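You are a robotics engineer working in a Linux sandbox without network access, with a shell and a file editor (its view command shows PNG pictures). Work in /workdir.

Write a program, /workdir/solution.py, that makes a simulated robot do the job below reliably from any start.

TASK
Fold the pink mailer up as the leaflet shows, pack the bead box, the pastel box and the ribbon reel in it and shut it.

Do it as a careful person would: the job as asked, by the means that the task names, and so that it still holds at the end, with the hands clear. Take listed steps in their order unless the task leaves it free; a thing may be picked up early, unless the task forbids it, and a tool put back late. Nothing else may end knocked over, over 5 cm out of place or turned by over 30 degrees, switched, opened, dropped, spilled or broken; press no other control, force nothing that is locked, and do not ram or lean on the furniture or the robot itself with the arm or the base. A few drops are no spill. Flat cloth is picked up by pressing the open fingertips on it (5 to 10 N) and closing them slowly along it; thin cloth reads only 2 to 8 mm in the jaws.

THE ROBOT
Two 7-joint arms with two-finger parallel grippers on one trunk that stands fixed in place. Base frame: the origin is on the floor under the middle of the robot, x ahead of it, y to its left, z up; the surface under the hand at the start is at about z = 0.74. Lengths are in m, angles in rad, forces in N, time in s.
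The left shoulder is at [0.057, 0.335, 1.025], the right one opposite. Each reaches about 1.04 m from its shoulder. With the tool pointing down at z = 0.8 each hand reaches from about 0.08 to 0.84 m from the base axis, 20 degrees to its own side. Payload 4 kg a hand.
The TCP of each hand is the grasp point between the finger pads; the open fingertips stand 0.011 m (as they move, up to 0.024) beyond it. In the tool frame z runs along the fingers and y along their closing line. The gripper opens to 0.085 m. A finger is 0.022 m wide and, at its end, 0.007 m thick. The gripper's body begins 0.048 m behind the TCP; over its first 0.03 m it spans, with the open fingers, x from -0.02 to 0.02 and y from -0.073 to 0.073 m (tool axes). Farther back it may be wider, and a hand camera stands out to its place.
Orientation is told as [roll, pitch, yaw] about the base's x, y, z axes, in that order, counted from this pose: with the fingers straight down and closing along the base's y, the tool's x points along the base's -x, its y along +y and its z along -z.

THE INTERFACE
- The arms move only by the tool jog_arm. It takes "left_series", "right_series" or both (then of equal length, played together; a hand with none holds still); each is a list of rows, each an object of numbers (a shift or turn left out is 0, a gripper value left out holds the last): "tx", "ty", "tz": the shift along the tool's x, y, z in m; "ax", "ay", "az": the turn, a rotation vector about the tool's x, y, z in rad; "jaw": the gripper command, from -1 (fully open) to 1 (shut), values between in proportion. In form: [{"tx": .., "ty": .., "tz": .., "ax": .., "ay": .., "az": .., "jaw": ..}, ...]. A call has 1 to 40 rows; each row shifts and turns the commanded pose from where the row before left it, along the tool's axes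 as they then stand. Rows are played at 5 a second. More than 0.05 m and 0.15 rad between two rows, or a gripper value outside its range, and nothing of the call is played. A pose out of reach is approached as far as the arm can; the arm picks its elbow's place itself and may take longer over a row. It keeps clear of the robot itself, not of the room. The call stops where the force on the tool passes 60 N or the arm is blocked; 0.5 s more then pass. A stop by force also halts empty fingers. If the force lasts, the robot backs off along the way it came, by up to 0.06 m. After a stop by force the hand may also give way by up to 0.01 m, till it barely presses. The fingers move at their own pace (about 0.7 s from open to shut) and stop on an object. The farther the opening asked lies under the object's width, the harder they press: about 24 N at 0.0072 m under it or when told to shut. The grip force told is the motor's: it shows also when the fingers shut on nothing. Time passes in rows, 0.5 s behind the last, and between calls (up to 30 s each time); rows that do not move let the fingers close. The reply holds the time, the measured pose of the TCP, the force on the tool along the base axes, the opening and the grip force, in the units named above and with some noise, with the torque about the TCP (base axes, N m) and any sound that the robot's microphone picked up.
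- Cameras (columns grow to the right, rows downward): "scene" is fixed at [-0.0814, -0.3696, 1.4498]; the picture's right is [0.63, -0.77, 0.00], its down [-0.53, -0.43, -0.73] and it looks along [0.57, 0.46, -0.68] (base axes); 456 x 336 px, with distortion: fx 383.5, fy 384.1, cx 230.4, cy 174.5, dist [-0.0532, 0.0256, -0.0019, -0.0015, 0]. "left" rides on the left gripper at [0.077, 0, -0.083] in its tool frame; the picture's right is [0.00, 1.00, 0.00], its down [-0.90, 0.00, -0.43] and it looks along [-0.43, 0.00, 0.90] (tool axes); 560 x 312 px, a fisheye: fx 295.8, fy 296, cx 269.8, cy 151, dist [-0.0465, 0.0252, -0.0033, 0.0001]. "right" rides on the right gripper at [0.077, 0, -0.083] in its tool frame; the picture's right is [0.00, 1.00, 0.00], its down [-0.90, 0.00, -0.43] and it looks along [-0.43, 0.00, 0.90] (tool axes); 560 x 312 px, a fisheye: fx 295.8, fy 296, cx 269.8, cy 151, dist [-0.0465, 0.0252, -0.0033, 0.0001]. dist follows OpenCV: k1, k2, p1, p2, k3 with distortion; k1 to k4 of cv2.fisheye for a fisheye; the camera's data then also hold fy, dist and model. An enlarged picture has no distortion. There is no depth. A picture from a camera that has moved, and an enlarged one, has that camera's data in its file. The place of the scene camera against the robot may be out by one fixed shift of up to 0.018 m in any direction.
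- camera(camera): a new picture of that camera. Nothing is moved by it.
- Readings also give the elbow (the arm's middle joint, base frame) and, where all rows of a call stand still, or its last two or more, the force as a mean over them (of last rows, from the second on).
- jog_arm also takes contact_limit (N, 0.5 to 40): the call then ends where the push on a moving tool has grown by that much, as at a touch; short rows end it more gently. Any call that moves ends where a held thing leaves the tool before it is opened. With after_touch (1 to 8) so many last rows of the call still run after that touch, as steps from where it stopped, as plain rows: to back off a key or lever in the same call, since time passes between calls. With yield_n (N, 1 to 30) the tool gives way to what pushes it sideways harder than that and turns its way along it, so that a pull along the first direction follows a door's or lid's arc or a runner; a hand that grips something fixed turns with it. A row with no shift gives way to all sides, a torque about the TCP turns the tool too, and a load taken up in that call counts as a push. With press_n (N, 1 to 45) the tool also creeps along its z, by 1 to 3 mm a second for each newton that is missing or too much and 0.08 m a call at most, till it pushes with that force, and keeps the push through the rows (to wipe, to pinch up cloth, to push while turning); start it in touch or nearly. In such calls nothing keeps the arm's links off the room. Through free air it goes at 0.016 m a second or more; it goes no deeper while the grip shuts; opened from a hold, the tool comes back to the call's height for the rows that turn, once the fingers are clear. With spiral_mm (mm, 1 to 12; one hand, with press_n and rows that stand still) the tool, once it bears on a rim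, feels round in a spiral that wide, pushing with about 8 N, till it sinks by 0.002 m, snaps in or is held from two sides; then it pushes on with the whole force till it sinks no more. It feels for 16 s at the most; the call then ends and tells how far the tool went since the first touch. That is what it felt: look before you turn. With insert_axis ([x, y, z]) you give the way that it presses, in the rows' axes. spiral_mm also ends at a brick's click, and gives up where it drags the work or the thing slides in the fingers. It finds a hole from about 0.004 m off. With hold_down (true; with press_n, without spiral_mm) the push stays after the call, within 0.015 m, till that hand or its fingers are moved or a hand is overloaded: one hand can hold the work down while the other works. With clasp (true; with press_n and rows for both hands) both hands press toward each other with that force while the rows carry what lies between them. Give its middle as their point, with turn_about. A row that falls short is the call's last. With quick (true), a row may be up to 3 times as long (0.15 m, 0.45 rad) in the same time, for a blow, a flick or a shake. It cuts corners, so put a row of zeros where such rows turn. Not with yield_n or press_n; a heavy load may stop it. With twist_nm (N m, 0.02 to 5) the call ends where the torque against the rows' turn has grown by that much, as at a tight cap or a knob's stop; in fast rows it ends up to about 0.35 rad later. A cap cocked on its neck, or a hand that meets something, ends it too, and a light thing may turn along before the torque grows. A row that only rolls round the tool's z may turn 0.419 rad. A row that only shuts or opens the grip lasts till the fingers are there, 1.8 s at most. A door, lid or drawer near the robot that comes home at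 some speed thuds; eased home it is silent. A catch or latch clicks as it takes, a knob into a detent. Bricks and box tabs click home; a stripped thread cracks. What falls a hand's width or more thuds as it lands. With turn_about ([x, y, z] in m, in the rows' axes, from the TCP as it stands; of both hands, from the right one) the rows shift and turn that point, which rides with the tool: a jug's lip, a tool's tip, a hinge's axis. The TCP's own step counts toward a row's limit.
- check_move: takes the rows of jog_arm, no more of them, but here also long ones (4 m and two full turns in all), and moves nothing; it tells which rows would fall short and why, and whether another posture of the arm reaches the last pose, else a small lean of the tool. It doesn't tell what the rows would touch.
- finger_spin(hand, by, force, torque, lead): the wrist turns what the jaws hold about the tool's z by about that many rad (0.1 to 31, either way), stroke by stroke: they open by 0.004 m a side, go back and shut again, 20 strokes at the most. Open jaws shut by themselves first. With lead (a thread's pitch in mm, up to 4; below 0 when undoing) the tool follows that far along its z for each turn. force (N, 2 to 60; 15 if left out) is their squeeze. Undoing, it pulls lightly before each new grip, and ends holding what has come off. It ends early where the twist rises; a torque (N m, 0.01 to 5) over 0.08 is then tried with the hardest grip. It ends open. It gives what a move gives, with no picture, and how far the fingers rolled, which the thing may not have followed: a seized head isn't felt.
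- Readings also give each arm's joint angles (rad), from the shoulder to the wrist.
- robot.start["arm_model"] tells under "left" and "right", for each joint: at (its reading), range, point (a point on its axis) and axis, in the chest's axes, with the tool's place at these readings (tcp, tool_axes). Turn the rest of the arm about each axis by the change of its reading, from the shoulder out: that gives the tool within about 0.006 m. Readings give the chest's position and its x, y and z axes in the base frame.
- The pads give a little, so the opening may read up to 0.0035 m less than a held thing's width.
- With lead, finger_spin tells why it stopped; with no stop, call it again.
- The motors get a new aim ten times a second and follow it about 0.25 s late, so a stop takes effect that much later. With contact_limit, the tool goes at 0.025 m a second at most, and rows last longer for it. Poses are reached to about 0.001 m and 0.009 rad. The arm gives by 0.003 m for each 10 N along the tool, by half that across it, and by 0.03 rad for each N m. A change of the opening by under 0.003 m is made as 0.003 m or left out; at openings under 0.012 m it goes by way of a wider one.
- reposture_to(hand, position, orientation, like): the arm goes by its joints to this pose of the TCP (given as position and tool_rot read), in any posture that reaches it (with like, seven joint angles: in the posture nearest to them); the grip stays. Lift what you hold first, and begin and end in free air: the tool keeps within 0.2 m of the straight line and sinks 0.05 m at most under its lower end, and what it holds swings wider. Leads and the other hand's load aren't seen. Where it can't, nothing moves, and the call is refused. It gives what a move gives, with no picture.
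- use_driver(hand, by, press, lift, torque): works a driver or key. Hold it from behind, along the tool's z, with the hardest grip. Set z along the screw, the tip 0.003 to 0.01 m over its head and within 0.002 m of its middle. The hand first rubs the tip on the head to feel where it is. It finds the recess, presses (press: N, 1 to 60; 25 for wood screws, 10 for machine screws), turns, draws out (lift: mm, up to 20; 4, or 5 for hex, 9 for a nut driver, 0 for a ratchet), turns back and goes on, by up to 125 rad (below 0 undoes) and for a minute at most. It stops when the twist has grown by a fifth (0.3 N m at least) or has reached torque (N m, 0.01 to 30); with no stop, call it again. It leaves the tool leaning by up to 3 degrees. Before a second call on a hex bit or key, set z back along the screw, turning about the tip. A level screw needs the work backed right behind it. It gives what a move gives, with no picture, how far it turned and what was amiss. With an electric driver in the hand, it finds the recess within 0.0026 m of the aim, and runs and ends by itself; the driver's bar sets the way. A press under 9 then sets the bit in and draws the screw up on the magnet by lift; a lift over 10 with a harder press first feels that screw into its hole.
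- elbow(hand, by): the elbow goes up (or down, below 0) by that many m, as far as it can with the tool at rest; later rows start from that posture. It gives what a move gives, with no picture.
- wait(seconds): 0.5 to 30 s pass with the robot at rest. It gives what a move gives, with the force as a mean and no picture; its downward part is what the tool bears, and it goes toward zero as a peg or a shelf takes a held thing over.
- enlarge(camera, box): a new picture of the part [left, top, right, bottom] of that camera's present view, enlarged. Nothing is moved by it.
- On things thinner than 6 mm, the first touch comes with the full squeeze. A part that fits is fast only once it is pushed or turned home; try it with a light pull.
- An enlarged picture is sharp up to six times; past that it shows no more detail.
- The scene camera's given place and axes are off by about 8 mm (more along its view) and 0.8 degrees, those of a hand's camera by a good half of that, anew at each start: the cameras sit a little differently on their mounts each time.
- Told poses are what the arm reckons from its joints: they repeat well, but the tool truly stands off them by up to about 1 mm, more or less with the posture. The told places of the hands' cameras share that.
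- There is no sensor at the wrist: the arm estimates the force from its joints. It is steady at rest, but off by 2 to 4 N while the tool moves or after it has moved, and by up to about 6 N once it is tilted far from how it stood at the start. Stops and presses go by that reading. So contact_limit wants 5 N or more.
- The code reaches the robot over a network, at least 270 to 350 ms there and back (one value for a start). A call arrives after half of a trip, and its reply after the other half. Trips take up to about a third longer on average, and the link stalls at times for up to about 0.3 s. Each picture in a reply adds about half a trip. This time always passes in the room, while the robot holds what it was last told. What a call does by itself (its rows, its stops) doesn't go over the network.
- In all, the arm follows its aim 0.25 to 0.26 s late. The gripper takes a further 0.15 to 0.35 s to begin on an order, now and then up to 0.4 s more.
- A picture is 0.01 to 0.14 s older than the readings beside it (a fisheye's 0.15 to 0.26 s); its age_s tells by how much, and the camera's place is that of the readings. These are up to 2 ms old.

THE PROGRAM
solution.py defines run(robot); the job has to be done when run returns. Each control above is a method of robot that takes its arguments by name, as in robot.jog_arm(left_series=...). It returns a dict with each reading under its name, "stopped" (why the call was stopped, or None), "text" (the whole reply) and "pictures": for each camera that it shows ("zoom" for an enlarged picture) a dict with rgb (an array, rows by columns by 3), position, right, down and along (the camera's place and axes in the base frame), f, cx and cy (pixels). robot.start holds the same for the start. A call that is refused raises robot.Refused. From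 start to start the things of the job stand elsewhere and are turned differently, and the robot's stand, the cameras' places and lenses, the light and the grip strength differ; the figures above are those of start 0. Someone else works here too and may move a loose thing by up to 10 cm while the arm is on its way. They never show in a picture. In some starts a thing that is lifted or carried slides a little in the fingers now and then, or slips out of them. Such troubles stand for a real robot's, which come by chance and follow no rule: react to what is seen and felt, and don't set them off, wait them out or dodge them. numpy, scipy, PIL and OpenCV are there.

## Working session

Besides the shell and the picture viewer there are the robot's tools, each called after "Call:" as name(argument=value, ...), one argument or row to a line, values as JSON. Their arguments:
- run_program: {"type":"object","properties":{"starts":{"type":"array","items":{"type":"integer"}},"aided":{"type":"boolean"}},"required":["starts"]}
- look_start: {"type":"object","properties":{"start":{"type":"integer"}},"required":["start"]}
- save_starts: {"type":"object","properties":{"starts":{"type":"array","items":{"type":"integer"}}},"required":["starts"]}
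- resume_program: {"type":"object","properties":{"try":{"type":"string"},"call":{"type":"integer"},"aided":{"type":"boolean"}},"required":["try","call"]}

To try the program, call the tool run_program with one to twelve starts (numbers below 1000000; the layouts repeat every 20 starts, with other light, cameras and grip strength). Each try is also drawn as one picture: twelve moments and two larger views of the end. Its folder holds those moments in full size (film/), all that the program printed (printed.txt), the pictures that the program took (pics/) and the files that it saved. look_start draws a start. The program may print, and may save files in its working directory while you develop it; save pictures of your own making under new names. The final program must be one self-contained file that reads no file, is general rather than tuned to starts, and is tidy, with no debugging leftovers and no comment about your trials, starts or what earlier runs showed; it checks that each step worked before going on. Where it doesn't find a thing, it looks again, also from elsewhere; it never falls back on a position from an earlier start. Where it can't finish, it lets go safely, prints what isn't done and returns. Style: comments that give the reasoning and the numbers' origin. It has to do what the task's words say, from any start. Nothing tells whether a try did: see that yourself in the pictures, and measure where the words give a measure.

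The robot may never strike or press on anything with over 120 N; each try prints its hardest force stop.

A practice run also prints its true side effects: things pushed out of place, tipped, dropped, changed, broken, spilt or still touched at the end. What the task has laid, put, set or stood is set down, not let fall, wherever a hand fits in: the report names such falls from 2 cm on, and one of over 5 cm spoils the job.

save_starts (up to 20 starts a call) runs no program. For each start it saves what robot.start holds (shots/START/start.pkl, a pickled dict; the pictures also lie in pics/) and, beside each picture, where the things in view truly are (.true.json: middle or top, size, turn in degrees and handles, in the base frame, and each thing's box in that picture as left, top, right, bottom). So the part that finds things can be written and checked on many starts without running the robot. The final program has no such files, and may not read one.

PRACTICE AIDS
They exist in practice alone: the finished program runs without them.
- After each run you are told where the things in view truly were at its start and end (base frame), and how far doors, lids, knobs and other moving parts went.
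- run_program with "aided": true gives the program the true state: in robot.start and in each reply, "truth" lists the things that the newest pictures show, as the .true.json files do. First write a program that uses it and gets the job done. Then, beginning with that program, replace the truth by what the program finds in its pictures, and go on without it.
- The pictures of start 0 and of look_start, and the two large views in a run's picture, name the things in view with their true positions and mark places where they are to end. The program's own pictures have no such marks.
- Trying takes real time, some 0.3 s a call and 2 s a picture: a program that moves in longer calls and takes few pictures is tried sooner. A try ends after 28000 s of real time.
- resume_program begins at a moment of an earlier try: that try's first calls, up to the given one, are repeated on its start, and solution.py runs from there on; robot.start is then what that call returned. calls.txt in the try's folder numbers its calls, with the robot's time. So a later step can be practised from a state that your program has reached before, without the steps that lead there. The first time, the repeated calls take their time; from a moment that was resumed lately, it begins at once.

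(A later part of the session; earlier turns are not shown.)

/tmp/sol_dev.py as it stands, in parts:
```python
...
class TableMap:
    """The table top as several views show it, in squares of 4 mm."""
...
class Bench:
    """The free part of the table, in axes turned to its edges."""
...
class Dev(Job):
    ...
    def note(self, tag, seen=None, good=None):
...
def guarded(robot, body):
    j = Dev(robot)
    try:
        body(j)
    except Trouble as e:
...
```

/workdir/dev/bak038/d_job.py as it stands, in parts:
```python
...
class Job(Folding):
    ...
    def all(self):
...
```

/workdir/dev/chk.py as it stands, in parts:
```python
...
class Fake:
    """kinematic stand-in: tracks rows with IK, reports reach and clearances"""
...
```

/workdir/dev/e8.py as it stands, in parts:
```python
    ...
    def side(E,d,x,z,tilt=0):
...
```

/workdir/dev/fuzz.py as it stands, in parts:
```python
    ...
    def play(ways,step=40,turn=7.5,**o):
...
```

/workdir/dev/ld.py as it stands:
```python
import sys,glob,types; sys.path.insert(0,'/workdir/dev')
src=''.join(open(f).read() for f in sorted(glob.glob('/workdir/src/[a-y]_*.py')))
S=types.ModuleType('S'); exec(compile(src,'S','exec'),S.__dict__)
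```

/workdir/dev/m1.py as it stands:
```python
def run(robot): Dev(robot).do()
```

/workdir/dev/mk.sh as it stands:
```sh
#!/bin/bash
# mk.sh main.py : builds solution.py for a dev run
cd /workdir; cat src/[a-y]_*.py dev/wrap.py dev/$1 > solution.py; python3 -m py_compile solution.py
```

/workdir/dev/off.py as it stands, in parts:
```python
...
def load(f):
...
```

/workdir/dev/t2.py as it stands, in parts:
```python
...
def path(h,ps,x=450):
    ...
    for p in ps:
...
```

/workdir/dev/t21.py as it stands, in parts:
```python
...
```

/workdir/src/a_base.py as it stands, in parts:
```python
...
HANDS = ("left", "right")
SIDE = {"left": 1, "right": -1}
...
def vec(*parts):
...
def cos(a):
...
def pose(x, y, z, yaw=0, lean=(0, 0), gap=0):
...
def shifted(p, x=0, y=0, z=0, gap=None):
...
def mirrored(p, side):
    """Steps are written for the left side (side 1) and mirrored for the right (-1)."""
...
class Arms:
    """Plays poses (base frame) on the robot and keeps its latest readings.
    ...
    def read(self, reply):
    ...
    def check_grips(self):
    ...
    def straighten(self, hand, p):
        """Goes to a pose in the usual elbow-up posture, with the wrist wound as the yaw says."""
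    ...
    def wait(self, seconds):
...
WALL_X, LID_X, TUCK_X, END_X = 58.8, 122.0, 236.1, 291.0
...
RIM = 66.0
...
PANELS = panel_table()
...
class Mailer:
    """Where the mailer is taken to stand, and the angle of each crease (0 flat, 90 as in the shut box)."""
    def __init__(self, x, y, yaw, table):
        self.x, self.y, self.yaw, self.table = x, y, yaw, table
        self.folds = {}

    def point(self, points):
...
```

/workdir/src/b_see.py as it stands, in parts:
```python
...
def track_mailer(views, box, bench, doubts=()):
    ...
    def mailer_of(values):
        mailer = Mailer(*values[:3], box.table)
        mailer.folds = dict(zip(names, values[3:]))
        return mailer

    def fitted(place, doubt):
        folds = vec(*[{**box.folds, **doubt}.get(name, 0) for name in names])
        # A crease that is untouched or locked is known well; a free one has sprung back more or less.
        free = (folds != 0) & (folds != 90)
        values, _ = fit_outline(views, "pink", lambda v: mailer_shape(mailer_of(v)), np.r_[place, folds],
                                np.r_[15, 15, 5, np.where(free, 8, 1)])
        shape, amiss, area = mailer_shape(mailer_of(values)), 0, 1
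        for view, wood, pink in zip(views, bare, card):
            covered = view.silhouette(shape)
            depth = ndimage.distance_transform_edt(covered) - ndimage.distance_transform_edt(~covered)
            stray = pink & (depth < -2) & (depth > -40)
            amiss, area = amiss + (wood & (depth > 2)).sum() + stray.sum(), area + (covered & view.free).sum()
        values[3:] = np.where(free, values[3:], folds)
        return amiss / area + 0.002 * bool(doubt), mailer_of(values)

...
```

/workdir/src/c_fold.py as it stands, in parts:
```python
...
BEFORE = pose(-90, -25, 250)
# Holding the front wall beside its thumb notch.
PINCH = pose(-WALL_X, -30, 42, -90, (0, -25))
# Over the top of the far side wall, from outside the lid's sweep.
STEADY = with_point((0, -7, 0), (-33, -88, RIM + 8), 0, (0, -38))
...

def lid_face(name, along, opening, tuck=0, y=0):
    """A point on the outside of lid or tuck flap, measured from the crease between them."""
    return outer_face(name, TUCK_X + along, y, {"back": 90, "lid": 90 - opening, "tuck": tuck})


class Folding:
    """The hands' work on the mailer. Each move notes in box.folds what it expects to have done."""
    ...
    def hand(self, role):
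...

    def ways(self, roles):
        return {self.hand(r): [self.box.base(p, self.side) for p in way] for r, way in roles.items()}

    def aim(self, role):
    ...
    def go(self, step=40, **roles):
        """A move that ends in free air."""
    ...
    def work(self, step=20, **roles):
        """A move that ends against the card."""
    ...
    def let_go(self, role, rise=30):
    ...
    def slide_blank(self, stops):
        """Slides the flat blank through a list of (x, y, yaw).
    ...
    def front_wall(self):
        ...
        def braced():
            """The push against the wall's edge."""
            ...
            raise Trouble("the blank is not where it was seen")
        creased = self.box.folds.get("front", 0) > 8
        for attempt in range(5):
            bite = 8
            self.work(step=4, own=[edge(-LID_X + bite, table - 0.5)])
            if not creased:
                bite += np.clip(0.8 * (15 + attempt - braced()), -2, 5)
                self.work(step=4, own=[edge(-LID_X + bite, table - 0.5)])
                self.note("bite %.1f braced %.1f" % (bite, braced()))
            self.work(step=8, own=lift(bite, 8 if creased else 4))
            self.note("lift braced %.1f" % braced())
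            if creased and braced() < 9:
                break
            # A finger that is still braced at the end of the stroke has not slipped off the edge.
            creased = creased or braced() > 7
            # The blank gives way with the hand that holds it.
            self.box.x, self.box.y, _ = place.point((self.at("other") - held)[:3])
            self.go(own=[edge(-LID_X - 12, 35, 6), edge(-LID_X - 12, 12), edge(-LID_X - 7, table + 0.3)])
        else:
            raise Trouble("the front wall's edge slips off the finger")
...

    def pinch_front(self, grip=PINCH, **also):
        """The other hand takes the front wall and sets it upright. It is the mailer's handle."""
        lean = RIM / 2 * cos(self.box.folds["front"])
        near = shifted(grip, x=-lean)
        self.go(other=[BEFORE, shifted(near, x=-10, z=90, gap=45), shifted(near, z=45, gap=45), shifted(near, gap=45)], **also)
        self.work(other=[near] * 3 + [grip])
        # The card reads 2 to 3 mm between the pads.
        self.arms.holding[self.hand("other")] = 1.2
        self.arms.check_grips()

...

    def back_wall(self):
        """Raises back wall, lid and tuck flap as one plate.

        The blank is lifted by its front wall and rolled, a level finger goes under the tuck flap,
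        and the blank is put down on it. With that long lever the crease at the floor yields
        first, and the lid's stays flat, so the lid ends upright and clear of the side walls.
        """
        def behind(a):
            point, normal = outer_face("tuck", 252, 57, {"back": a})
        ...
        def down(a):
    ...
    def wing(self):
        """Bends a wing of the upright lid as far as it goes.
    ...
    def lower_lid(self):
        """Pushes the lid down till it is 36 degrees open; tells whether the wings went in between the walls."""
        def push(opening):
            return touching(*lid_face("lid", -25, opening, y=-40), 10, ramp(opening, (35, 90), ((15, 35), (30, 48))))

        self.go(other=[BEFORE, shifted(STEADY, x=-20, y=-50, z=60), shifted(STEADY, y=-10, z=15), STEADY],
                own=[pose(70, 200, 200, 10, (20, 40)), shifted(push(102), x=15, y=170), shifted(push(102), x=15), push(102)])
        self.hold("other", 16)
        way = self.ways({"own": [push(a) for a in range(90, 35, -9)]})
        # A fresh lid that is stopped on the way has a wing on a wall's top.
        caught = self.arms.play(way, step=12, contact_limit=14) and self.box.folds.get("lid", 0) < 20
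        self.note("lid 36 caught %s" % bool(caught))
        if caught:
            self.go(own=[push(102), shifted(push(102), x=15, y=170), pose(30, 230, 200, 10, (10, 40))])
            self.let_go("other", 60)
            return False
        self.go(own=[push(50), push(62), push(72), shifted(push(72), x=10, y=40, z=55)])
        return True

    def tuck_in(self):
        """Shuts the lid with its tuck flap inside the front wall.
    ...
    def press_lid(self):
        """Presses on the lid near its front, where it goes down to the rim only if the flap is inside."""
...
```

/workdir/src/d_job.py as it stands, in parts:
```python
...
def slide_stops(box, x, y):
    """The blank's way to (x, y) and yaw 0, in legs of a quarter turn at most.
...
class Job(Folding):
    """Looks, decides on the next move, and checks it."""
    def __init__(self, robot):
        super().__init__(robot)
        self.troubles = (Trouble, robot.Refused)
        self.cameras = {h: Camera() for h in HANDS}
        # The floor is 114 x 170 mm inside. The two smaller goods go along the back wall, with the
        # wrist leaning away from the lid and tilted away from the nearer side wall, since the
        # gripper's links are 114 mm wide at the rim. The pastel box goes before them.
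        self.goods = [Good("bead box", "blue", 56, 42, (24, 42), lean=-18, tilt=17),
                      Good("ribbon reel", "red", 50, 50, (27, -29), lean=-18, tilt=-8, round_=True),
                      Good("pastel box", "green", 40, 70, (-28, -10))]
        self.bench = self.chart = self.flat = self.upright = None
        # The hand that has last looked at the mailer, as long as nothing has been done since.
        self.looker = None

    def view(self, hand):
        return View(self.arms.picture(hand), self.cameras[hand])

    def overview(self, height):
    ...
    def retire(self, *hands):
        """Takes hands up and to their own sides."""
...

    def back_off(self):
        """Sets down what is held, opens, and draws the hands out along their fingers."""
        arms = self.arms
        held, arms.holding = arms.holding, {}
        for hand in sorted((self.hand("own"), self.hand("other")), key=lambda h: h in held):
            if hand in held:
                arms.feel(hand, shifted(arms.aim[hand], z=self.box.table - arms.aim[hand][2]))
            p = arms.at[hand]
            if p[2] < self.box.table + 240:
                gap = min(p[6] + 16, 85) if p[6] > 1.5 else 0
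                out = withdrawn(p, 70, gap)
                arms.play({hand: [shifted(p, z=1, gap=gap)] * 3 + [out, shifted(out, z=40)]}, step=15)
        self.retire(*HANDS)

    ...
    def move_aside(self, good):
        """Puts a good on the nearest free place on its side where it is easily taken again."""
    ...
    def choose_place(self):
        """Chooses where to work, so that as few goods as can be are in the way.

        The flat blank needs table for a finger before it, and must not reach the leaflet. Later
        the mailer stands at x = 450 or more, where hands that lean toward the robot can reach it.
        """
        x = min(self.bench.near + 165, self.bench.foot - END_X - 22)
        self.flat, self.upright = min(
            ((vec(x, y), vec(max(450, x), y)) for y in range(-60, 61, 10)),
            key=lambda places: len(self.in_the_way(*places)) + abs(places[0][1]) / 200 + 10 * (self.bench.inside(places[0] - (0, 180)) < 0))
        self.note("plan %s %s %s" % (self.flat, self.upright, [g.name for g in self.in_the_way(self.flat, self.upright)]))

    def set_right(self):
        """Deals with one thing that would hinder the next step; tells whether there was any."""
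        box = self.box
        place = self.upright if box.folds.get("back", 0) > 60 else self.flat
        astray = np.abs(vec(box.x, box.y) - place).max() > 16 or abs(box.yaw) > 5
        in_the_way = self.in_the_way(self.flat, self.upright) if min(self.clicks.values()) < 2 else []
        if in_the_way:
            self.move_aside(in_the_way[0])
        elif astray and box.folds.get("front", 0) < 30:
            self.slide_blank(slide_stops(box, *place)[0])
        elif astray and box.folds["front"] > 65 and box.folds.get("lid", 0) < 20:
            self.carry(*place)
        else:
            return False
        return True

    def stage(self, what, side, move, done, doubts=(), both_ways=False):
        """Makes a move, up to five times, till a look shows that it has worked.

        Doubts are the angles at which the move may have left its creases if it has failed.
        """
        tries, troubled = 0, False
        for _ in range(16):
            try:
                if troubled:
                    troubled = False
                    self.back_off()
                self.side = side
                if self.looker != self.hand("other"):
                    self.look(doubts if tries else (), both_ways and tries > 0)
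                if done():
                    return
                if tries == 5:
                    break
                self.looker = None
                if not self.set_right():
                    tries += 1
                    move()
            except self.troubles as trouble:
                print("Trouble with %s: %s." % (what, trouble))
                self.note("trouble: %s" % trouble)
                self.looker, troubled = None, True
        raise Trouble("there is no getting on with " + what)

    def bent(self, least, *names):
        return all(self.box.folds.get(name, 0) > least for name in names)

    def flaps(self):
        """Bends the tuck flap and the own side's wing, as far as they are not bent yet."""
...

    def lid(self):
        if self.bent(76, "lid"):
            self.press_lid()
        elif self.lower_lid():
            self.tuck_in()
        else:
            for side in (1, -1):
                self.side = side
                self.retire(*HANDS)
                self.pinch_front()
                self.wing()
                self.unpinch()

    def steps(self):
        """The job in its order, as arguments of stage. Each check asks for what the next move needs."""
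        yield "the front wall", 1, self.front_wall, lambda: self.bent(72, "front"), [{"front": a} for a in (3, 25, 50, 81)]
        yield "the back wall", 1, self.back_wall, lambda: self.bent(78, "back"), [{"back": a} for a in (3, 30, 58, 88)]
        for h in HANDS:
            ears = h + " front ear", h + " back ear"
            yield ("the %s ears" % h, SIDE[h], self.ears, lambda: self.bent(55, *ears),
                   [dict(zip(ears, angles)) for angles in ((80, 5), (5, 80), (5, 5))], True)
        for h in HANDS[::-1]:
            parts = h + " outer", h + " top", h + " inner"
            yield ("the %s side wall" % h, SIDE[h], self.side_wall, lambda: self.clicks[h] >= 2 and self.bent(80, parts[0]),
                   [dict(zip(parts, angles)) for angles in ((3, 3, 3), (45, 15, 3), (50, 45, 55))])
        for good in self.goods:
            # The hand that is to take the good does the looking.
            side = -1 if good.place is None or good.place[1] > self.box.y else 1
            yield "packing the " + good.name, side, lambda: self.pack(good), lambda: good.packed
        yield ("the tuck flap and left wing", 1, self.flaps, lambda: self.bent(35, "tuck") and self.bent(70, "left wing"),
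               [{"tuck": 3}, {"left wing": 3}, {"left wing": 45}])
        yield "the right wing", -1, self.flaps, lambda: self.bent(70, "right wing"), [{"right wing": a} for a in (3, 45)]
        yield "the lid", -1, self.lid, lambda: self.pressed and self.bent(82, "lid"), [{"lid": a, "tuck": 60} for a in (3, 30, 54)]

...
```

```bash
cd /workdir; python3 - <<'EOF'
import re,glob,numpy as np,collections
D=collections.defaultdict(list); W=[]
for f in sorted(glob.glob('runs/037_*/notes.txt')+glob.glob('runs/045_*/notes.txt')):
    last=None
    for l in open(f):
        m=re.search(r'look \[\s*(\S+)\s+(\S+)\s+(\S+?)\s*\].*\| M (-?\d+),(-?\d+),\S+ y(-?\d+) t\d+ \| (.*)\|\| (.*)',l)
        if m:
            tr,seen=m.group(7),m.group(8)
            k='shut' if 'LID9' in tr or 'LID8' in tr else 'wings' if 'RW' in seen else 'tuck' if 'TF5' in tr else 'ears' if 'BE' in tr else 'box' if 'BW' in tr else 'flat'
            D[k].append([float(m.group(1))-int(m.group(4)),float(m.group(2))-int(m.group(5))])
            if k=='wings': last=(f[5:17],' '.join(x for x in tr.split() if x[:3] in('LLW','RLW','BW8','BW9','LID')),seen)
        if 'lid 36' in l and last: print(last,l.split()[4]); last=None
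for k,v in D.items(): v=np.array(v); print(k,len(v),v.mean(0).round(1),v.std(0).round(1),v.max(0).round(1))
EOF
```

```text
('037_start101', 'BW89 LLW96 RLW95', 'T49 LW103 RW99') False
('037_start102', 'BW89 LLW97', 'T50 LW102 RW97') False
('037_start105', 'BW89 RLW98', 'T49 LW97 RW101') False
('037_start106', 'BW89', 'T52 LW97 RW96') False
('037_start108', 'BW89', 'T52 LW96 RW96') False
('037_start109', 'BW89 LLW96', 'T51 LW101 RW96') False
('037_start113', 'BW89 RLW96', 'T51 LW97 RW99') False
('037_start115', 'BW89 LLW95', 'T51 LW98 RW97') False
('037_start116', 'BW89 LLW95 RLW95', 'T50 LW100 RW98') False
('037_start117', 'BW89 LLW96', 'T51 LW101 RW96') False
('037_start119', 'BW89 RLW96', 'T52 LW98 RW98') False
('045_start121', 'BW89 LLW97 RLW95', 'T52 LW103 RW97') False
('045_start200', 'BW89 RLW95', 'T51 LW97 RW99') False
('045_start211', 'BW89 LLW95 RLW96', 'T53 LW97 RW98') False
('045_start216', 'BW89 LLW95 RLW95', 'T51 LW100 RW98') False
('045_start229', 'BW89', 'T51 LW89 RW97') True
('045_start229', 'BW90 LLW96 LID25', 'LID23 T57 LW85 RW90') False
('045_start229', 'BW91 LLW96 LID27', 'LID25 T56 LW88 RW93') False
('045_start229', 'BW91 LLW96 LID27', 'LID25 T57 LW91 RW94') False
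('045_start229', 'BW91 LLW96 LID28', 'LID25 T56 LW92 RW95') False
('045_start237', 'BW89 RLW95', 'T50 LW96 RW98') False
('045_start242', 'BW89 LLW96 RLW95', 'T50 LW102 RW98') False
('045_start244', 'BW89 LLW96 RLW96', 'T51 LW100 RW98') False
('045_start250', 'BW89 RLW95', 'T51 LW98 RW98') False
('045_start252', 'BW89 LLW95 RLW95', 'T50 LW99 RW97') False
('045_start267', 'BW89 RLW97', 'T50 LW99 RW98') False
('045_start284', 'BW89', 'T53 LW97 RW96') False
flat 100 [ 1.1 -0.1] [0.9 0.9] [4.  1.7]
ears 182 [ 0.8 -0. ] [1.  0.9] [4.5 2.1]
box 184 [0.4 2.2] [5.7 7.5] [ 5.  28.9]
tuck 48 [2.7 0.1] [0.8 1.1] [4.8 2.5]
wings 36 [2.9 0. ] [0.9 1.1] [4.7 2. ]
shut 44 [1.7 0.5] [0.9 0.8] [3.5 2.3]
```

```bash
cd /workdir; grep -n "look" runs/037_*/notes.txt runs/045_*/notes.txt | python3 -c "
import sys,re
for l in sys.stdin:
    m=re.search(r'look \[\s*(\S+)\s+(\S+)\s+(\S+?)\s*\].*\| M (-?\d+),(-?\d+),',l)
    if m and abs(float(m.group(2))-int(m.group(5)))>4: print(l[:190].strip())
" | awk -F: '{c[$1]++; if(c[$1]<3) print}' ; cp -r src dev/bak045; python3 - <<'EOF'
p='/workdir/src/c_fold.py'; s=open(p).read()
s=s.replace('''# Holding the front wall beside its thumb notch.
PINCH = pose(-WALL_X, -30, 42, -90, (0, -25))
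''','''# Holding the front wall beside its thumb notch: leaning away from the hand at work, or so
# upright that the gripper's body stays between the lid's bent wings.
PINCH = pose(-WALL_X, -30, 42, -90, (0, -25))
SLIM_PINCH = pose(-WALL_X, -25, 42, -90, (0, -8))
''')
a=s.index("    def pinch_front("); b=s.index("    def back_wall(")
s=s[:a]+'''    def pinch_front(self, grip=None, **also):
        """The other hand takes the front wall and sets it upright; returns its pose. It is the mailer's handle."""
        if grip is None:
            grip = SLIM_PINCH if self.bent(20, self.hand("other") + " wing") else PINCH
        near = shifted(grip, x=-RIM / 2 * cos(self.box.folds["front"]))
        opened = shifted(near, gap=40)
        self.go(other=[BEFORE] + over_front_wall(opened)[::-1], **also)
        self.go(other=[opened])
        self.work(other=[near] * 3 + [grip])
        # The card reads 2 to 3 mm between the pads.
        self.arms.holding[self.hand("other")] = 1.2
        self.arms.check_grips()
        return grip

    def carry(self, x, y):
        """Slides the mailer to another place by its front wall."""
        grip = self.pinch_front()
        self.box.x, self.box.y, self.box.yaw = x, y, 0
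        self.work(other=[grip])
        self.unpinch()

    def unpinch(self):
        self.arms.holding.pop(self.hand("other"), None)
        opened = shifted(self.aim("other"), x=-4, gap=40)
        way = over_front_wall(opened)
        self.go(other=[shifted(opened, x=4)] * 3 + [opened, way[0]] + way)

'''+s[b:]
s=s.replace('''def lid_face(name,''','''def over_front_wall(p):
    """The way out from astride the front wall: over the rim, and then forward from under the tuck flap."""
    return [shifted(p, z=40), shifted(p, x=-20, z=44), shifted(p, x=-45, z=90)]


def lid_face(name,''')
s=s.replace('''    def ways(self, roles):''','''    def bent(self, least, *names):
        return all(self.box.folds.get(name, 0) > least for name in names)

    def ways(self, roles):''')
s=s.replace('''                self.note("bite %.1f braced %.1f" % (bite, braced()))
''','''                self.note("bite %.1f braced %.1f" % (bite, braced()))
                # A finger that meets no edge has gone under a wall that an earlier stroke has creased.
                creased = attempt > 0 and braced() < 6
''')
open(p,'w').write(s)
EOF
grep -n "folds.get\|folds\[" src/c_fold.py src/d_job.py
```

```text
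runs/037_start111/notes.txt:37:#179 look [354.1 137.3  -2.2] misfit 0.308 t=None fL -1,1,0 fR 1,-0,-1 | M 372,111,0 y-11 t0 | BW90 LID28 ||
runs/037_start111/notes.txt:40:#193 look [354.7 137.5  -2.2] misfit 0.310 t=None fL 0,-1,-0 fR 1,-0,0 | M 372,111,0 y-11 t0 | BW90 LID28 ||
src/c_fold.py:59:        return all(self.box.folds.get(name, 0) > least for name in names)
src/c_fold.py:155:        creased = self.box.folds.get("front", 0) > 8
src/c_fold.py:181:        self.box.folds["front"] = 81
src/c_fold.py:187:        near = shifted(grip, x=-RIM / 2 * cos(self.box.folds["front"]))
src/c_fold.py:230:        start = self.box.folds.get("back", 0) - 12
src/c_fold.py:290:            self.box.folds["%s %s ear" % (self.hand("own"), wall)] = 80
src/c_fold.py:329:        if self.box.folds["back"] != 90:
src/c_fold.py:332:        if self.box.folds.get(own + " inner", 0) < 25:
src/c_fold.py:457:        self.box.folds["tuck"] = 55
src/c_fold.py:474:        self.box.folds[self.hand("own") + " wing"] = 92
src/c_fold.py:486:        caught = self.arms.play(way, step=12, contact_limit=14) and self.box.folds.get("lid", 0) < 20
src/d_job.py:35:    if box.folds.get("back", 0) < 60:
src/d_job.py:138:        above = pose(10 if self.box.folds.get("back", 0) > 60 else -45, 25, 330)
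src/d_job.py:322:        place = self.upright if box.folds.get("back", 0) > 60 else self.flat
src/d_job.py:327:        elif astray and box.folds.get("front", 0) < 30:
src/d_job.py:329:        elif astray and box.folds["front"] > 65 and box.folds.get("lid", 0) < 20:
src/d_job.py:364:        return all(self.box.folds.get(name, 0) > least for name in names)
```

```bash
cd /workdir; python3 - <<'EOF'
import re
p='/workdir/src/a_base.py'; s=open(p).read()
s=s.replace("        self.folds = {}\n","        self.folds = dict.fromkeys(PANELS, 0)\n")
open(p,'w').write(s)
p='/workdir/src/b_see.py'; s=open(p).read()
s=s.replace("mailer.folds = dict(zip(names, values[3:]))","mailer.folds.update(zip(names, values[3:]))")
s=s.replace("{**box.folds, **doubt}.get(name, 0) for name","doubt.get(name, box.folds[name]) for name")
open(p,'w').write(s)
for p in ('/workdir/src/c_fold.py','/workdir/src/d_job.py'):
    s=open(p).read()
    s=re.sub(r'folds\.get\(([^()]*?), 0\)',r'folds[\1]',s)
    open(p,'w').write(s)
p='/workdir/src/d_job.py'; s=open(p).read()
s=s.replace('''    def bent(self, least, *names):
        return all(self.box.folds[name] > least for name in names)

''','')
s=s.replace('''        The flat blank needs table for a finger before it, and must not reach the leaflet. Later
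        the mailer stands at x = 450 or more, where hands that lean toward the robot can reach it.
''','''        The flat blank needs table for a finger before it, and must not reach the leaflet. Later
        the mailer stands between x = 450, where hands that lean toward the robot can just reach
        it, and 480, where a level hand still gets under the far end of the lid.
''')
s=s.replace("vec(max(450, x), y))","vec(np.clip(x, 450, 480), y))")
a=s.index("    def set_right(self):"); b=s.index("    def stage(self,")
s=s[:a]+'''    def set_right(self):
        """Deals with one thing that would hinder the next step; tells whether there was any."""
        box, locked = self.box, min(self.clicks.values()) >= 2
        place = self.upright if self.bent(60, "back") else np.minimum(self.flat, self.upright) if self.bent(65, "front") else self.flat
        # The moves on the finished box reach less far out, so it may stand farther off.
        astray = np.abs(vec(box.x, box.y) - place).max() > (28 if locked else 16) or abs(box.yaw) > 5
        in_the_way = [] if locked else self.in_the_way(self.flat, self.upright)
        if in_the_way:
            self.move_aside(in_the_way[0])
        elif astray and not self.bent(30, "front"):
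            self.slide_blank(slide_stops(box, *place)[0])
        elif astray and self.bent(65, "front") and not self.bent(LID_OVER_HANDLE, "lid"):
            self.carry(*place)
        else:
            return False
        return True

'''+s[b:]
s=s.replace("Makes a move, up to five times,","Makes a move, up to seven times,").replace("for _ in range(16):","for _ in range(20):").replace("if tries == 5:","if tries == 7:")
a=s.index("    def lid(self):"); b=s.index("    def steps(self):")
s=s[:a]+'''    def lid(self):
        """Takes the next step toward a shut lid. A wing that has sagged, or has caught, is bent again first."""
        if self.slack is None:
            # A good wing is seen at 96 degrees or more.
            self.slack = [h for h in HANDS if not self.bent(92, h + " wing")]
        if self.bent(76, "lid"):
            self.press_lid()
        elif self.slack and not self.bent(LID_OVER_HANDLE, "lid"):
            self.change_side(SIDE[self.slack.pop()])
            self.pinch_front()
            self.wing()
            self.unpinch()
        else:
            # The hand behind the back wall can't lean much farther out, so a turned box chooses the side.
            self.change_side(1 if self.box.yaw < -6 else -1)
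            if self.lower_lid():
                self.tuck_in()
            else:
                self.slack = list(HANDS)

'''+s[b:]
s=s.replace('''    def back_off(self):''','''    def change_side(self, side):
        if side != self.side:
            self.retire(*HANDS)
            self.side = side

    def back_off(self):''')
s=s.replace('''        self.looker = None

    def view(''','''        self.looker = None
        # The sides whose wing has to be bent again before the lid comes down.
        self.slack = None

    def view(''')
open(p,'w').write(s)
p='/workdir/src/c_fold.py'; s=open(p).read()
s=s.replace('''# Over the top of the far side wall''','''# Once the lid leans farther than this, its tuck flap hangs in the way of that pinch.
LID_OVER_HANDLE = 17
# Over the top of the far side wall''')
s=s.replace('''and self.box.folds["lid"] < 20''','''and not self.bent(LID_OVER_HANDLE, "lid")''')
s=s.replace('creased = self.box.folds["front"] > 8','creased = self.bent(8, "front")')
s=s.replace('if self.box.folds[own + " inner"] < 25:','if not self.bent(25, own + " inner"):')
open(p,'w').write(s)
EOF
grep -n 'folds\[' src/c_fold.py src/d_job.py; grep -n "folds=" dev/*.py | head
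```

```text
src/c_fold.py:61:        return all(self.box.folds[name] > least for name in names)
src/c_fold.py:183:        self.box.folds["front"] = 81
src/c_fold.py:189:        near = shifted(grip, x=-RIM / 2 * cos(self.box.folds["front"]))
src/c_fold.py:232:        start = self.box.folds["back"] - 12
src/c_fold.py:292:            self.box.folds["%s %s ear" % (self.hand("own"), wall)] = 80
src/c_fold.py:331:        if self.box.folds["back"] != 90:
src/c_fold.py:459:        self.box.folds["tuck"] = 55
src/c_fold.py:476:        self.box.folds[self.hand("own") + " wing"] = 92
src/d_job.py:35:    if box.folds["back"] < 60:
src/d_job.py:140:        above = pose(10 if self.box.folds["back"] > 60 else -45, 25, 330)
dev/fuzz.py:100:    J.box.folds={n:90 for n in S.PANELS if n.split()[-1] in('front','back','ear','outer','top','inner')}
dev/t19.py:3:box.folds={n:90 for n in S.PANELS if n not in('floor','lid','tuck') and 'wing' not in n}
dev/t9.py:3:folds={n:90 for n in PANELS if any(k in n for k in ('ear','outer','top','inner'))}; folds.update(front=90,back=90)
```

```bash
cd /workdir; python3 - <<'EOF'
p='/workdir/src/d_job.py'; s=open(p).read()
s=s.replace('''            else:
                self.slack = list(HANDS)
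''','''            else:
                self.slack = list(HANDS)
        self.change_side(-1)
''')
open(p,'w').write(s)
p='/workdir/src/c_fold.py'; s=open(p).read()
s=s.replace('''            self.let_go("other", 60)
            return False
''','''            self.let_go("other", 60)
            self.box.folds["lid"] = 12
            return False
''')
open(p,'w').write(s)
EOF
sed -i "s/J.box.folds={n:90 for n in S.PANELS if n.split()\[-1\] in('front','back','ear','outer','top','inner')}/J.box.folds.update({n:90 for n in S.PANELS if n.split()[-1] in('front','back','ear','outer','top','inner')})/" dev/fuzz.py
cat > /tmp/t.py <<'EOF'
import sys; sys.path.insert(0,'/workdir/dev')
from ld import S; import chk, numpy as np, io, contextlib, re
S.Arms.check_grips=lambda s:None
S.Folding.touch=lambda s,r,depth=25:(s.work(**{r:[S.shifted(s.aim(r),z=-9)]}),s.at(r)[2])[1]
def feel(s,h,t,limit=6): s.play({h:[t]},step=4); return True
S.Arms.feel=feel
def test(x,y,yaw,side,what):
    F=chk.Fake(740.5); F.stop_z=0; J=S.Job(F); J.note=lambda t,**k:setattr(F,'tag',t)
    J.box=S.Mailer(x,y,yaw,740); J.side=side
    for h in S.HANDS: J.arms.straighten(h,S.mirrored(S.pose(450,250,1000,30),S.SIDE[h]))
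    o=io.StringIO()
    with contextlib.redirect_stdout(o):
        try:
            J.retire(*S.HANDS)
            if what=='lid':
                J.box.folds.update({n:90 for n in S.PANELS if n.split()[-1] in('front','back','ear','outer','top','inner','wing')}); J.box.folds['lid']=25
                J.lower_lid(); J.tuck_in(); J.press_lid()
            elif what=='wing':
                J.box.folds.update({n:90 for n in S.PANELS if n.split()[-1] in('front','back','ear','outer','top','inner')})
                J.flaps(); J.change_side(-side); J.flaps()
            else:
                J.box.folds['front']=81; J.back_wall()
        except S.Trouble as e: print('TROUBLE',e)
    print(what,x,y,yaw,side,'|',' ; '.join(re.sub(r' [lr]\[.*','',l.strip()) for l in o.getvalue().split('\n') if l)[:200],flush=True)
for a in sys.argv[1:]:
    w,*v=a.split(','); test(*map(int,v),w)
EOF
(python3 /tmp/t.py $(for y in -30 -20 -12 -6 0 10 20 30; do echo lid,480,0,$y,-1; done) lid,422,28,0,-1 lid,422,-60,5,-1 lid,508,-80,-5,-1 lid,508,80,-5,-1 > /tmp/a.txt 2>&1 &); python3 /tmp/t.py back,496,-76,5,1 back,496,-76,-5,1 back,496,-30,-5,1 back,496,70,5,1 back,510,0,0,1 wing,422,-60,0,1 wing,422,60,0,1 wing,508,60,0,1 wing,508,-60,0,1; sleep 20; cat /tmp/a.txt
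```

```text
back 496 -76 5 1 | 
back 496 -76 -5 1 | call 7 : IK left 18
back 496 -30 -5 1 | call 7 : IK left 56 ; call 9 lifted: IK left 36
back 496 70 5 1 | 
back 510 0 0 1 | 
wing 422 -60 0 1 | 
wing 422 60 0 1 | 
wing 508 60 0 1 | 
wing 508 -60 0 1 | 
lid 480 0 -30 -1 | call 10 lid 36 caught False: IK left 221, j7 3.05 ; call 16 down: IK left 205, j7 3.05 ; call 17 down: IK left 153, hands 0, j7 3.05 ; call 18 down: hands 0 ; call 19 lid pressed 62.5: hands 0
lid 480 0 -20 -1 | call 10 lid 36 caught False: IK left 105, j7 3.05 ; call 16 down: IK left 128, j7 3.05 ; call 17 down: hands 0, j7 3.02 ; call 18 down: hands 0 ; call 19 lid pressed 62.5: hands 0
lid 480 0 -12 -1 | call 10 lid 36 caught False: j7 3.01 ; call 16 down: j7 3.02 ; call 17 down: hands 0 ; call 18 down: hands 0 ; call 19 lid pressed 62.5: hands 0
lid 480 0 -6 -1 | call 17 down: hands 0 ; call 18 down: hands 0 ; call 19 lid pressed 62.5: hands 0
lid 480 0 0 -1 | call 17 down: hands 0 ; call 18 down: hands 0 ; call 19 lid pressed 62.5: hands 0
lid 480 0 10 -1 | call 4 : IK right 37 ; call 17 down: hands 0 ; call 18 down: hands 0 ; call 19 lid pressed 62.5: hands 0
lid 480 0 20 -1 | call 4 : IK right 230, j7 3.05 ; call 7 : IK right 68 ; call 17 down: hands 0 ; call 18 down: hands 0 ; call 19 lid pressed 62.5: hands 0
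lid 480 0 30 -1 | call 4 : IK right 355, shoulder 247, j7 3.05 ; call 7 : IK right 204, j7 3.05 ; call 8 lid 36 caught False: IK right 17 ; call 9 lid 36 caught False: IK right 48 ; call 17 down: hands 0 ; call 18 down
lid 422 28 0 -1 | call 17 down: hands 0 ; call 18 down: hands 0 ; call 19 lid pressed 62.5: hands 0
lid 422 -60 5 -1 | call 17 down: hands 0 ; call 18 down: hands 0 ; call 19 lid pressed 62.5: hands 0
lid 508 -80 -5 -1 | call 17 down: hands 0 ; call 18 down: hands 0 ; call 19 lid pressed 62.5: hands 0
lid 508 80 -5 -1 | call 10 lid 36 caught False: j7 3.02 ; call 16 down: j7 3.02 ; call 17 down: hands 0 ; call 18 down: hands 0 ; call 19 lid pressed 62.5: hands 0
```

```bash
cd /workdir; grep -E "^(68|69|70|71|72|82|83|84|122|123|124|125|126|127) t" runs/045_start267/log.txt | cut -d'|' -f1 | sed 's/  */ /g'; grep -A1 -E "^(70|71) t" runs/045_start267/log.txt | grep -v " t=" | cut -c1-400; python3 - <<'EOF'
import pickle
d=pickle.load(open('/workdir/shots/0/start.pkl','rb'))
for j in d['arm_model']['left']['joints'] if 'joints' in d['arm_model']['left'] else []: print(j.get('range'))
EOF
```

```text
68 t=146.8 L aim [555.5 212.1 919.1 24.4 0.3 30. 0. ] off [-0.7 0.1 -0.4 0.1 0. 0.1 0. ] f [ 0.8 -0.1 -0.1] q [-0.6 0.8 -0.9 1.5 0.1 1. 2.5] 
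69 t=148.5 L aim [555.2 212.2 918.9 24.4 0.3 30.1 0. ] off [-0.5 0.1 -0.2 0. 0. 0.1 0. ] f [ 0.7 -0.3 0. ] q [-0.6 0.8 -0.9 1.5 0.1 1. 2.5] 
70 t=152.9 L aim [773. 166.9 787.1 24.4 0.7 70. 0. ] off [-2.5 1.9 17.4 0.3 -0.5 -0.1 0. ] f [-0.1 -1.3 0.3] q [-0.2 1.7 -1.1 0. -0. 1.7 2.9] 
71 t=153.9 L aim [773. 166.9 787.1 24.4 0.7 70. 0. ] off [-2.5 0.8 9.3 0.5 -0.7 -0.2 0. ] f [ 0.4 -1. -0.3] q [-0.2 1.7 -1.1 0. -0. 1.7 2.9] 
72 t=155.0 L aim [773. 166.9 787.1 24.4 0.7 70. 0. ] off [-2.5 -0.1 5.9 0.5 -0.8 -0.2 0. ] f [ 1.3 -0.9 0.3] q [-0.2 1.7 -1.1 0. -0. 1.7 2.9] 
82 t=181.9 L aim [776.3 165.6 787.1 24.2 1. 70. 0. ] off [-2.7 7.5 70. 0. -0.4 -0.4 0. ] f [ 0.6 -0.9 0.3] q [-0.2 1.7 -1.2 0. -0. 1.7 2.9] 
83 t=183.5 L aim [776.3 165.6 787.1 24.2 1. 70. 0. ] off [-3.8 3.3 35.9 0.6 -0.9 0.3 0. ] f [-0.6 -0.1 -0.4] q [-0.2 1.7 -1.1 0.1 -0. 1.7 2.9] 
84 t=184.6 L aim [776.3 165.6 787.1 24.2 1. 70. 0. ] off [-4.2 2.2 24.6 0.7 -0.9 -0.3 0. ] f [ 0.1 -0.5 -0.4] q [-0.2 1.7 -1.1 0. -0. 1.7 2.9] 
122 t=288.7 L aim [547.8 210.3 919.1 24.8 0.1 30. 0. ] off [ 0. 0.2 0.1 -0.1 0. -0.3 0. ] f [-0.3 -0.2 -0.6] q [-0.6 1.5 -2.1 1.6 1.2 1.6 1.7] 
123 t=290.9 L aim [547.8 210.4 919.1 24.8 0.1 29.9 0. ] off [ 0. 0.1 0.1 -0. 0. -0.2 0. ] f [-0.4 -0.3 -0.5] q [-0.6 1.5 -2.1 1.6 1.2 1.6 1.7] 
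124 t=293.8 L aim [765.6 166.5 787.1 24.8 0.3 70. 0. ] off [ 0. -1.4 0.9 -0.4 0.2 0.2 0. ] f [-0.3 -1. 0.6] q [-0.2 1.8 -2.3 0.1 1.1 1.6 2.9] 
125 t=296.1 L aim [765.6 166. 787.5 24.6 0.3 70.1 0. ] off [-0.4 -0.7 -0.3 -0.1 0.2 -0.1 0. ] f [-0.7 -1. 0.1] q [-0.2 1.8 -2.3 0.1 1.1 1.6 2.9] 
126 t=297.9 L aim [765.3 66.5 787.1 24.8 0.3 70. 0. ] off [ 0.1 0.2 0.3 -0.4 0.2 -0. 0. ] f [ 0.7 0.7 -0.4] q [-0.2 1.9 -2.3 0.4 1.1 1.5 2.7] 
127 t=300.1 L aim [765.3 66.5 787.1 24.8 0.3 70. 0. ] off [ 0.5 -0.7 -0.7 -0.3 0.1 -0.1 0. ] f [ 0.6 -0.9 -1.7] q [-0.2 1.9 -2.3 0.4 1.1 1.5 2.7] 
      left hand out of reach, approached as far as the arm can: row 9 (row 9: joint 4 at its end (1 is at the shoulder); short by 0.018 m and 0.0 rad)
      left hand out of reach, approached as far as the arm can: row 1 (row 1: joint 4 at its end (1 is at the shoulder); short by 0.009 m and 0.017 rad)
```

```bash
cd /workdir; python3 - <<'EOF'
p='/workdir/src/d_job.py'; s=open(p).read()
s=s.replace('''        astray = np.abs(vec(box.x, box.y) - place).max() > (28 if locked else 16) or abs(box.yaw) > 5
''','''        astray = (np.abs(vec(box.x, box.y, box.yaw) - (*place, 0)) > ((28, 28, 5) if locked else (16, 16, 3))).any()
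''')
s=s.replace("np.clip(x, 450, 480)","np.clip(x, 450, 470)").replace("it, and 480, where a level","it, and 470, where a level")
a=s.index("    def lid(self):"); b=s.index("    def steps(self):")
s=s[:a]+'''    def lid(self):
        """Takes the next step toward a shut lid. A wing that has sagged, or has caught, is bent again first."""
        if self.slack is None:
            # A good wing is seen at 96 degrees or more.
            self.slack = [h for h in HANDS if not self.bent(92, h + " wing")]
        if self.bent(76, "lid"):
            self.press_lid()
        elif self.slack and not self.bent(LID_OVER_HANDLE, "lid"):
            self.retire(*HANDS)
            self.side = SIDE[self.slack.pop()]
            self.pinch_front()
            self.wing()
            self.unpinch()
            self.retire(*HANDS)
        elif self.lower_lid():
            self.tuck_in()
        else:
            self.slack = list(HANDS)

'''+s[b:]
s=s.replace('''    def change_side(self, side):
        if side != self.side:
            self.retire(*HANDS)
            self.side = side

''','')
open(p,'w').write(s)
EOF
sed -i 's/J.change_side(-side)/J.retire(*S.HANDS); J.side=-side/' /tmp/t.py; cp /tmp/t.py dev/t21.py
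dev/mk.sh m1.py; (cd dev; CATCH=1 python3 fake.py 7 > /tmp/a.txt 2>&1 &) ; python3 /tmp/t.py back,486,-76,-3,1 back,486,-30,-3,1 back,486,20,-3,1 back,486,76,-3,1 back,486,76,3,1 wing,422,60,5,1 wing,498,-80,-5,1; sleep 10; cat /tmp/a.txt; cat dev/m4.py
```

```text
back 486 -76 -3 1 | 
back 486 -30 -3 1 | 
back 486 20 -3 1 | 
back 486 76 -3 1 | call 7 : IK left 62, j7 2.99 ; call 9 lifted: j7 2.99
back 486 76 3 1 | 
wing 422 60 5 1 | 
wing 498 -80 -5 1 | 
def restore(j, path):
    S = pickle.load(open(path, 'rb'))
    j.box = Mailer(0, 0, 0, 0); vars(j.box).update(S['box']); j.clicks = S['clicks']; j.bench = Bench(**S['bench'])
    for h in HANDS:
        vars(j.cameras[h]).update(S['cams'][h]); j.arms.aim[h] = S['aim'][h].copy()
    j.arms.read(j.arms.robot.wait(seconds=0.5))
    for g, (p, y, k) in zip(j.goods, S['goods']): g.place, g.yaw, g.packed = p, y, k
    j.flat, j.upright, j.side = S['flat'], S['upright'], S['side']
    j.chart = TableMap([], j.box.table)
def body(j):
    restore(j, '/workdir/runs/037_start111/state163.pkl')
    for good in j.goods:
        side = -1 if good.place is None or good.place[1] > j.box.y else 1
        j.stage("the " + good.name, side, lambda: j.pack(good), lambda: good.packed)
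def run(robot): guarded(robot, body)
```

```bash
cd /workdir; cat /tmp/a.txt; cat > dev/m5.py <<'EOF'
def restore(j, path):
    S = pickle.load(open(path, 'rb'))
    j.box = Mailer(0, 0, 0, 0); f = j.box.folds; vars(j.box).update(S['box']); j.box.folds = {**f, **j.box.folds}; j.clicks = S['clicks']; j.bench = Bench(**S['bench'])
    for h in HANDS:
        vars(j.cameras[h]).update(S['cams'][h]); j.arms.aim[h] = S['aim'][h].copy()
    j.arms.read(j.arms.robot.wait(seconds=0.5))
    for g, (p, y, k) in zip(j.goods, S['goods']): g.place, g.yaw, g.packed = p, y, k
    j.flat, j.upright, j.side = S['flat'], S['upright'], S['side']
    j.chart = TableMap([], j.box.table)
def body(j):
    restore(j, '/workdir/runs/045_start229/state359.pkl')
    j.slack = []
    j.stage(*list(j.steps())[-1])
    j.retire(*HANDS)
    print(open('notes.txt').read())
def run(robot): guarded(robot, body)
EOF
dev/mk.sh m5.py; sed -n '358,362p' runs/045_start229/calls.txt | cut -c1-120
```

```text
358 765.7 s jog_arm
359 766.0 s camera
360 771.2 s jog_arm
361 773.0 s jog_arm
362 774.4 s jog_arm
```

```bash
sleep 15; cat /tmp/a.txt; pgrep -fa fake.py
```

```text
7 plan [500.  20.] [470.  20.] []
The mailer is folded, packed and shut.
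time 791 calls 304
```

Call:
resume_program(
  try="045_start229",
  call=358,
  aided=true,
)

```text
start 229: the program ran to its end; ended at 945 s after 67 calls; force stops 0; side effects: none; picture: runs/046_start229/film.png
truly, at the start (base frame, m): pink mailer middle [0.453, 0.08, 0.741], turned 27.0 degrees; bead box middle [0.272, -0.222, 0.749], turned 44.0 degrees; pink mailer inside top [0.451, 0.083, 0.743], turned 27.0 degrees; pastel box middle [0.59, 0.286, 0.748], turned 124.0 degrees; ribbon reel middle [0.504, -0.208, 0.749], turned -17.0 degrees; pink mailer right back ear middle [0.515, 0.212, 0.741], turned to 0.0 degrees (shut 90.0, open 0.0); pink mailer right lid wing middle [0.464, 0.288, 0.741], turned to 0.0 degrees (shut 90.0, open 0.0); pink mailer back wall middle [0.411, 0.16, 0.741], turned to -0.0 degrees (shut 90.0, open 0.0); pink mailer lid middle [0.371, 0.239, 0.741], turned to -0.0 degrees (shut 90.0, open 0.0); pink mailer right outer wall middle [0.564, 0.137, 0.741], turned to -0.0 degrees (shut 90.0, open 0.0); pink mailer right wall top middle [0.595, 0.152, 0.741], turned to 0.0 degrees (shut 90.0, open 0.0); pink mailer right inner wall middle [0.625, 0.168, 0.741], turned to 0.0 degrees (shut 90.0, open 0.0); pink mailer tuck flap middle [0.332, 0.315, 0.741], turned to -0.0 degrees (shut 90.0, open 0.0); pink mailer left front ear middle [0.39, -0.053, 0.741], turned to -0.0 degrees (shut 90.0, open 0.0); pink mailer right front ear middle [0.597, 0.053, 0.741], turned to -0.0 degrees (shut 90.0, open 0.0); pink mailer front wall middle [0.494, -0.001, 0.741], turned to 0.0 degrees (shut 90.0, open 0.0)
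truly, at the end (base frame, m): pink mailer right wall top middle [0.46, -0.083, 0.805], turned to 86.1 degrees (shut 90.0, open 0.0); pink mailer left wall top middle [0.463, 0.098, 0.805], turned to 84.0 degrees (shut 90.0, open 0.0); pink mailer right outer wall middle [0.46, -0.086, 0.773], turned to 89.6 degrees (shut 90.0, open 0.0); pink mailer left outer wall middle [0.463, 0.101, 0.773], turned to 89.6 degrees (shut 90.0, open 0.0); pink mailer left front ear middle [0.43, 0.098, 0.772], turned to 89.5 degrees (shut 90.0, open 0.0); pink mailer right inner wall middle [0.46, -0.079, 0.774], turned to 93.2 degrees (shut 90.0, open 0.0); pink mailer left inner wall middle [0.463, 0.094, 0.774], turned to 95.3 degrees (shut 90.0, open 0.0); pink mailer right lid wing middle [0.461, -0.071, 0.779], turned to 98.5 degrees (shut 90.0, open 0.0); pink mailer lid middle [0.462, 0.007, 0.802], turned to 91.2 degrees (shut 90.0, open 0.0); pink mailer front wall middle [0.402, 0.008, 0.773], turned to 89.3 degrees (shut 90.0, open 0.0); pink mailer tuck flap middle [0.405, 0.008, 0.772], turned to 88.4 degrees (shut 90.0, open 0.0); pink mailer back wall middle [0.52, 0.006, 0.773], turned to 91.1 degrees (shut 90.0, open 0.0); owl wing middle [0.488, -0.515, 0.745], turned -76.0 degrees; owl beak middle [0.596, -0.531, 0.745], turned -55.0 degrees; mailer leaflet middle [0.775, 0.017, 0.873], turned -88.0 degrees; owl belly middle [0.448, -0.615, 0.745], turned -114.0 degrees
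truly, parts that move: pink mailer right back ear turns from 90 (shut) to 0 (open) degrees: 0 at the start, -37.5 to 156.8 on the way, 89.5 at the end; pink mailer right lid wing turns from 90 (shut) to 0 (open) degrees: 0 at the start, 0 to 165.2 on the way, 98.5 at the end; pink mailer back wall turns from 90 (shut) to 0 (open) degrees: -0 at the start, -0 to 150.6 on the way, 91.1 at the end; pink mailer lid turns from 90 (shut) to 0 (open) degrees: -0 at the start, -4 to 91.2 on the way, 91.2 at the end; pink mailer right outer wall turns from 90 (shut) to 0 (open) degrees: -0 at the start, -0.1 to 90.4 on the way, 89.6 at the end; pink mailer right wall top turns from 90 (shut) to 0 (open) degrees: 0 at the start, 0 to 97.9 on the way, 86.1 at the end; pink mailer right inner wall turns from 90 (shut) to 0 (open) degrees: 0 at the start, 0 to 109.6 on the way, 93.2 at the end; pink mailer tuck flap turns from 90 (shut) to 0 (open) degrees: -0 at the start, -0.1 to 109.3 on the way, 88.4 at the end
#3 look [454.9   0.    0.1] misfit 0.003 t=None fL -1,-1,-1 fR 0,1,-1 | M 450,1,0 y0 t0 | BW89 TF55 || T52 LW89 RW97
#7 lid 36 caught True t=780.6 fL -3,-1,16 fR 1,0,-1 | M 440,-3,2 y-6 t1 | BW91 LIW96 LWT84 LID12 TF55
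#12 look [443.5  -4.4  -5.6] misfit 0.004 t=None fL -0,-2,-1 fR -1,0,0 | M 440,-3,0 y-6 t0 | BW91 LIW96 LWT84 TF55 || LID4 T51 LW88 RW96
#19 look [454.9  -0.1  -0.1] misfit 0.002 t=None fL 0,-1,-0 fR 0,1,-0 | M 450,0,0 y0 t0 | BW91 LIW96 LWT84 TF55 || LID4 T51 LW88 RW96
#26 wing in t=834.0 fL 0,0,2 fR 0,-0,1 | M 456,0,1 y0 t0 | BW91 LIW96 LWT84 LID-3 RLW165 TF55
#31 look [459.4  -1.3  -0.2] misfit 0.004 t=None fL 1,-0,-0 fR -0,2,1 | M 455,-1,0 y0 t0 | BW89 LIW96 LWT84 RLW99 TF55 || LID-1 T51 LW88 RW102
#38 wing in t=872.1 fL -2,-1,-1 fR 0,1,1 | M 460,-1,1 y-1 t0 | BW89 LIW96 LLW166 LWT84 LID-3 RLW99 TF55
#43 look [464.   -1.5  -0.2] misfit 0.004 t=None fL 0,-0,-0 fR -0,1,0 | M 460,-1,0 y0 t0 | BW89 LIW96 LLW99 LWT84 RLW99 TF55 || LID-1 T51 LW103 RW102
#47 lid 36 caught False t=897.4 fL -2,0,16 fR 1,0,0 | M 459,-1,0 y0 t0 | BW91 LIW95 LLW101 LWT84 LID50 RLW99 TF55
#52 vee 35 t=911.3 fL 3,-1,-0 fR -4,0,3 | M 466,7,0 y-1 t0 | BW91 LIW95 LLW99 LWT84 LID53 RLW98 TF107
#53 vee 18 t=913.3 fL 4,-1,-1 fR -3,0,3 | M 466,7,0 y0 t0 | BW91 LIW95 LLW99 LWT84 LID70 RLW98 TF109
#54 last 9 t=915.1 fL 1,-2,-2 fR 1,1,4 | M 462,7,0 y-1 t0 | BW91 LIW95 LLW99 LWT84 LID75 RLW98 TF101
#55 down t=916.5 fL 1,-2,-2 fR 0,0,5 | M 462,7,0 y-1 t0 | BW91 LIW95 LLW99 LWT84 LID86 RLW98 TF93
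#60 look [465.5   7.4  -1. ] misfit 0.000 t=None fL -1,-1,-2 fR 0,-0,-1 | M 462,7,0 y-1 t0 | BW91 LIW95 LLW99 LWT84 LID86 RLW98 TF93 || LID87
#63 lid pressed 63.1 t=936.8 fL -0,0,3 fR -0,0,0 | M 462,7,0 y-1 t0 | BW91 LIW95 LLW99 LWT84 LID91 RLW98 TF88
#66 look [464.6   7.3  -1.1] misfit 0.000 t=None fL -1,-1,-0 fR -1,-0,-0 | M 462,7,0 y-1 t0 | BW91 LIW95 LLW99 LWT84 LID91 RLW98 TF88 || LID87
```

```bash
cd /workdir; dev/mk.sh m1.py
```

```text
(no output)
```

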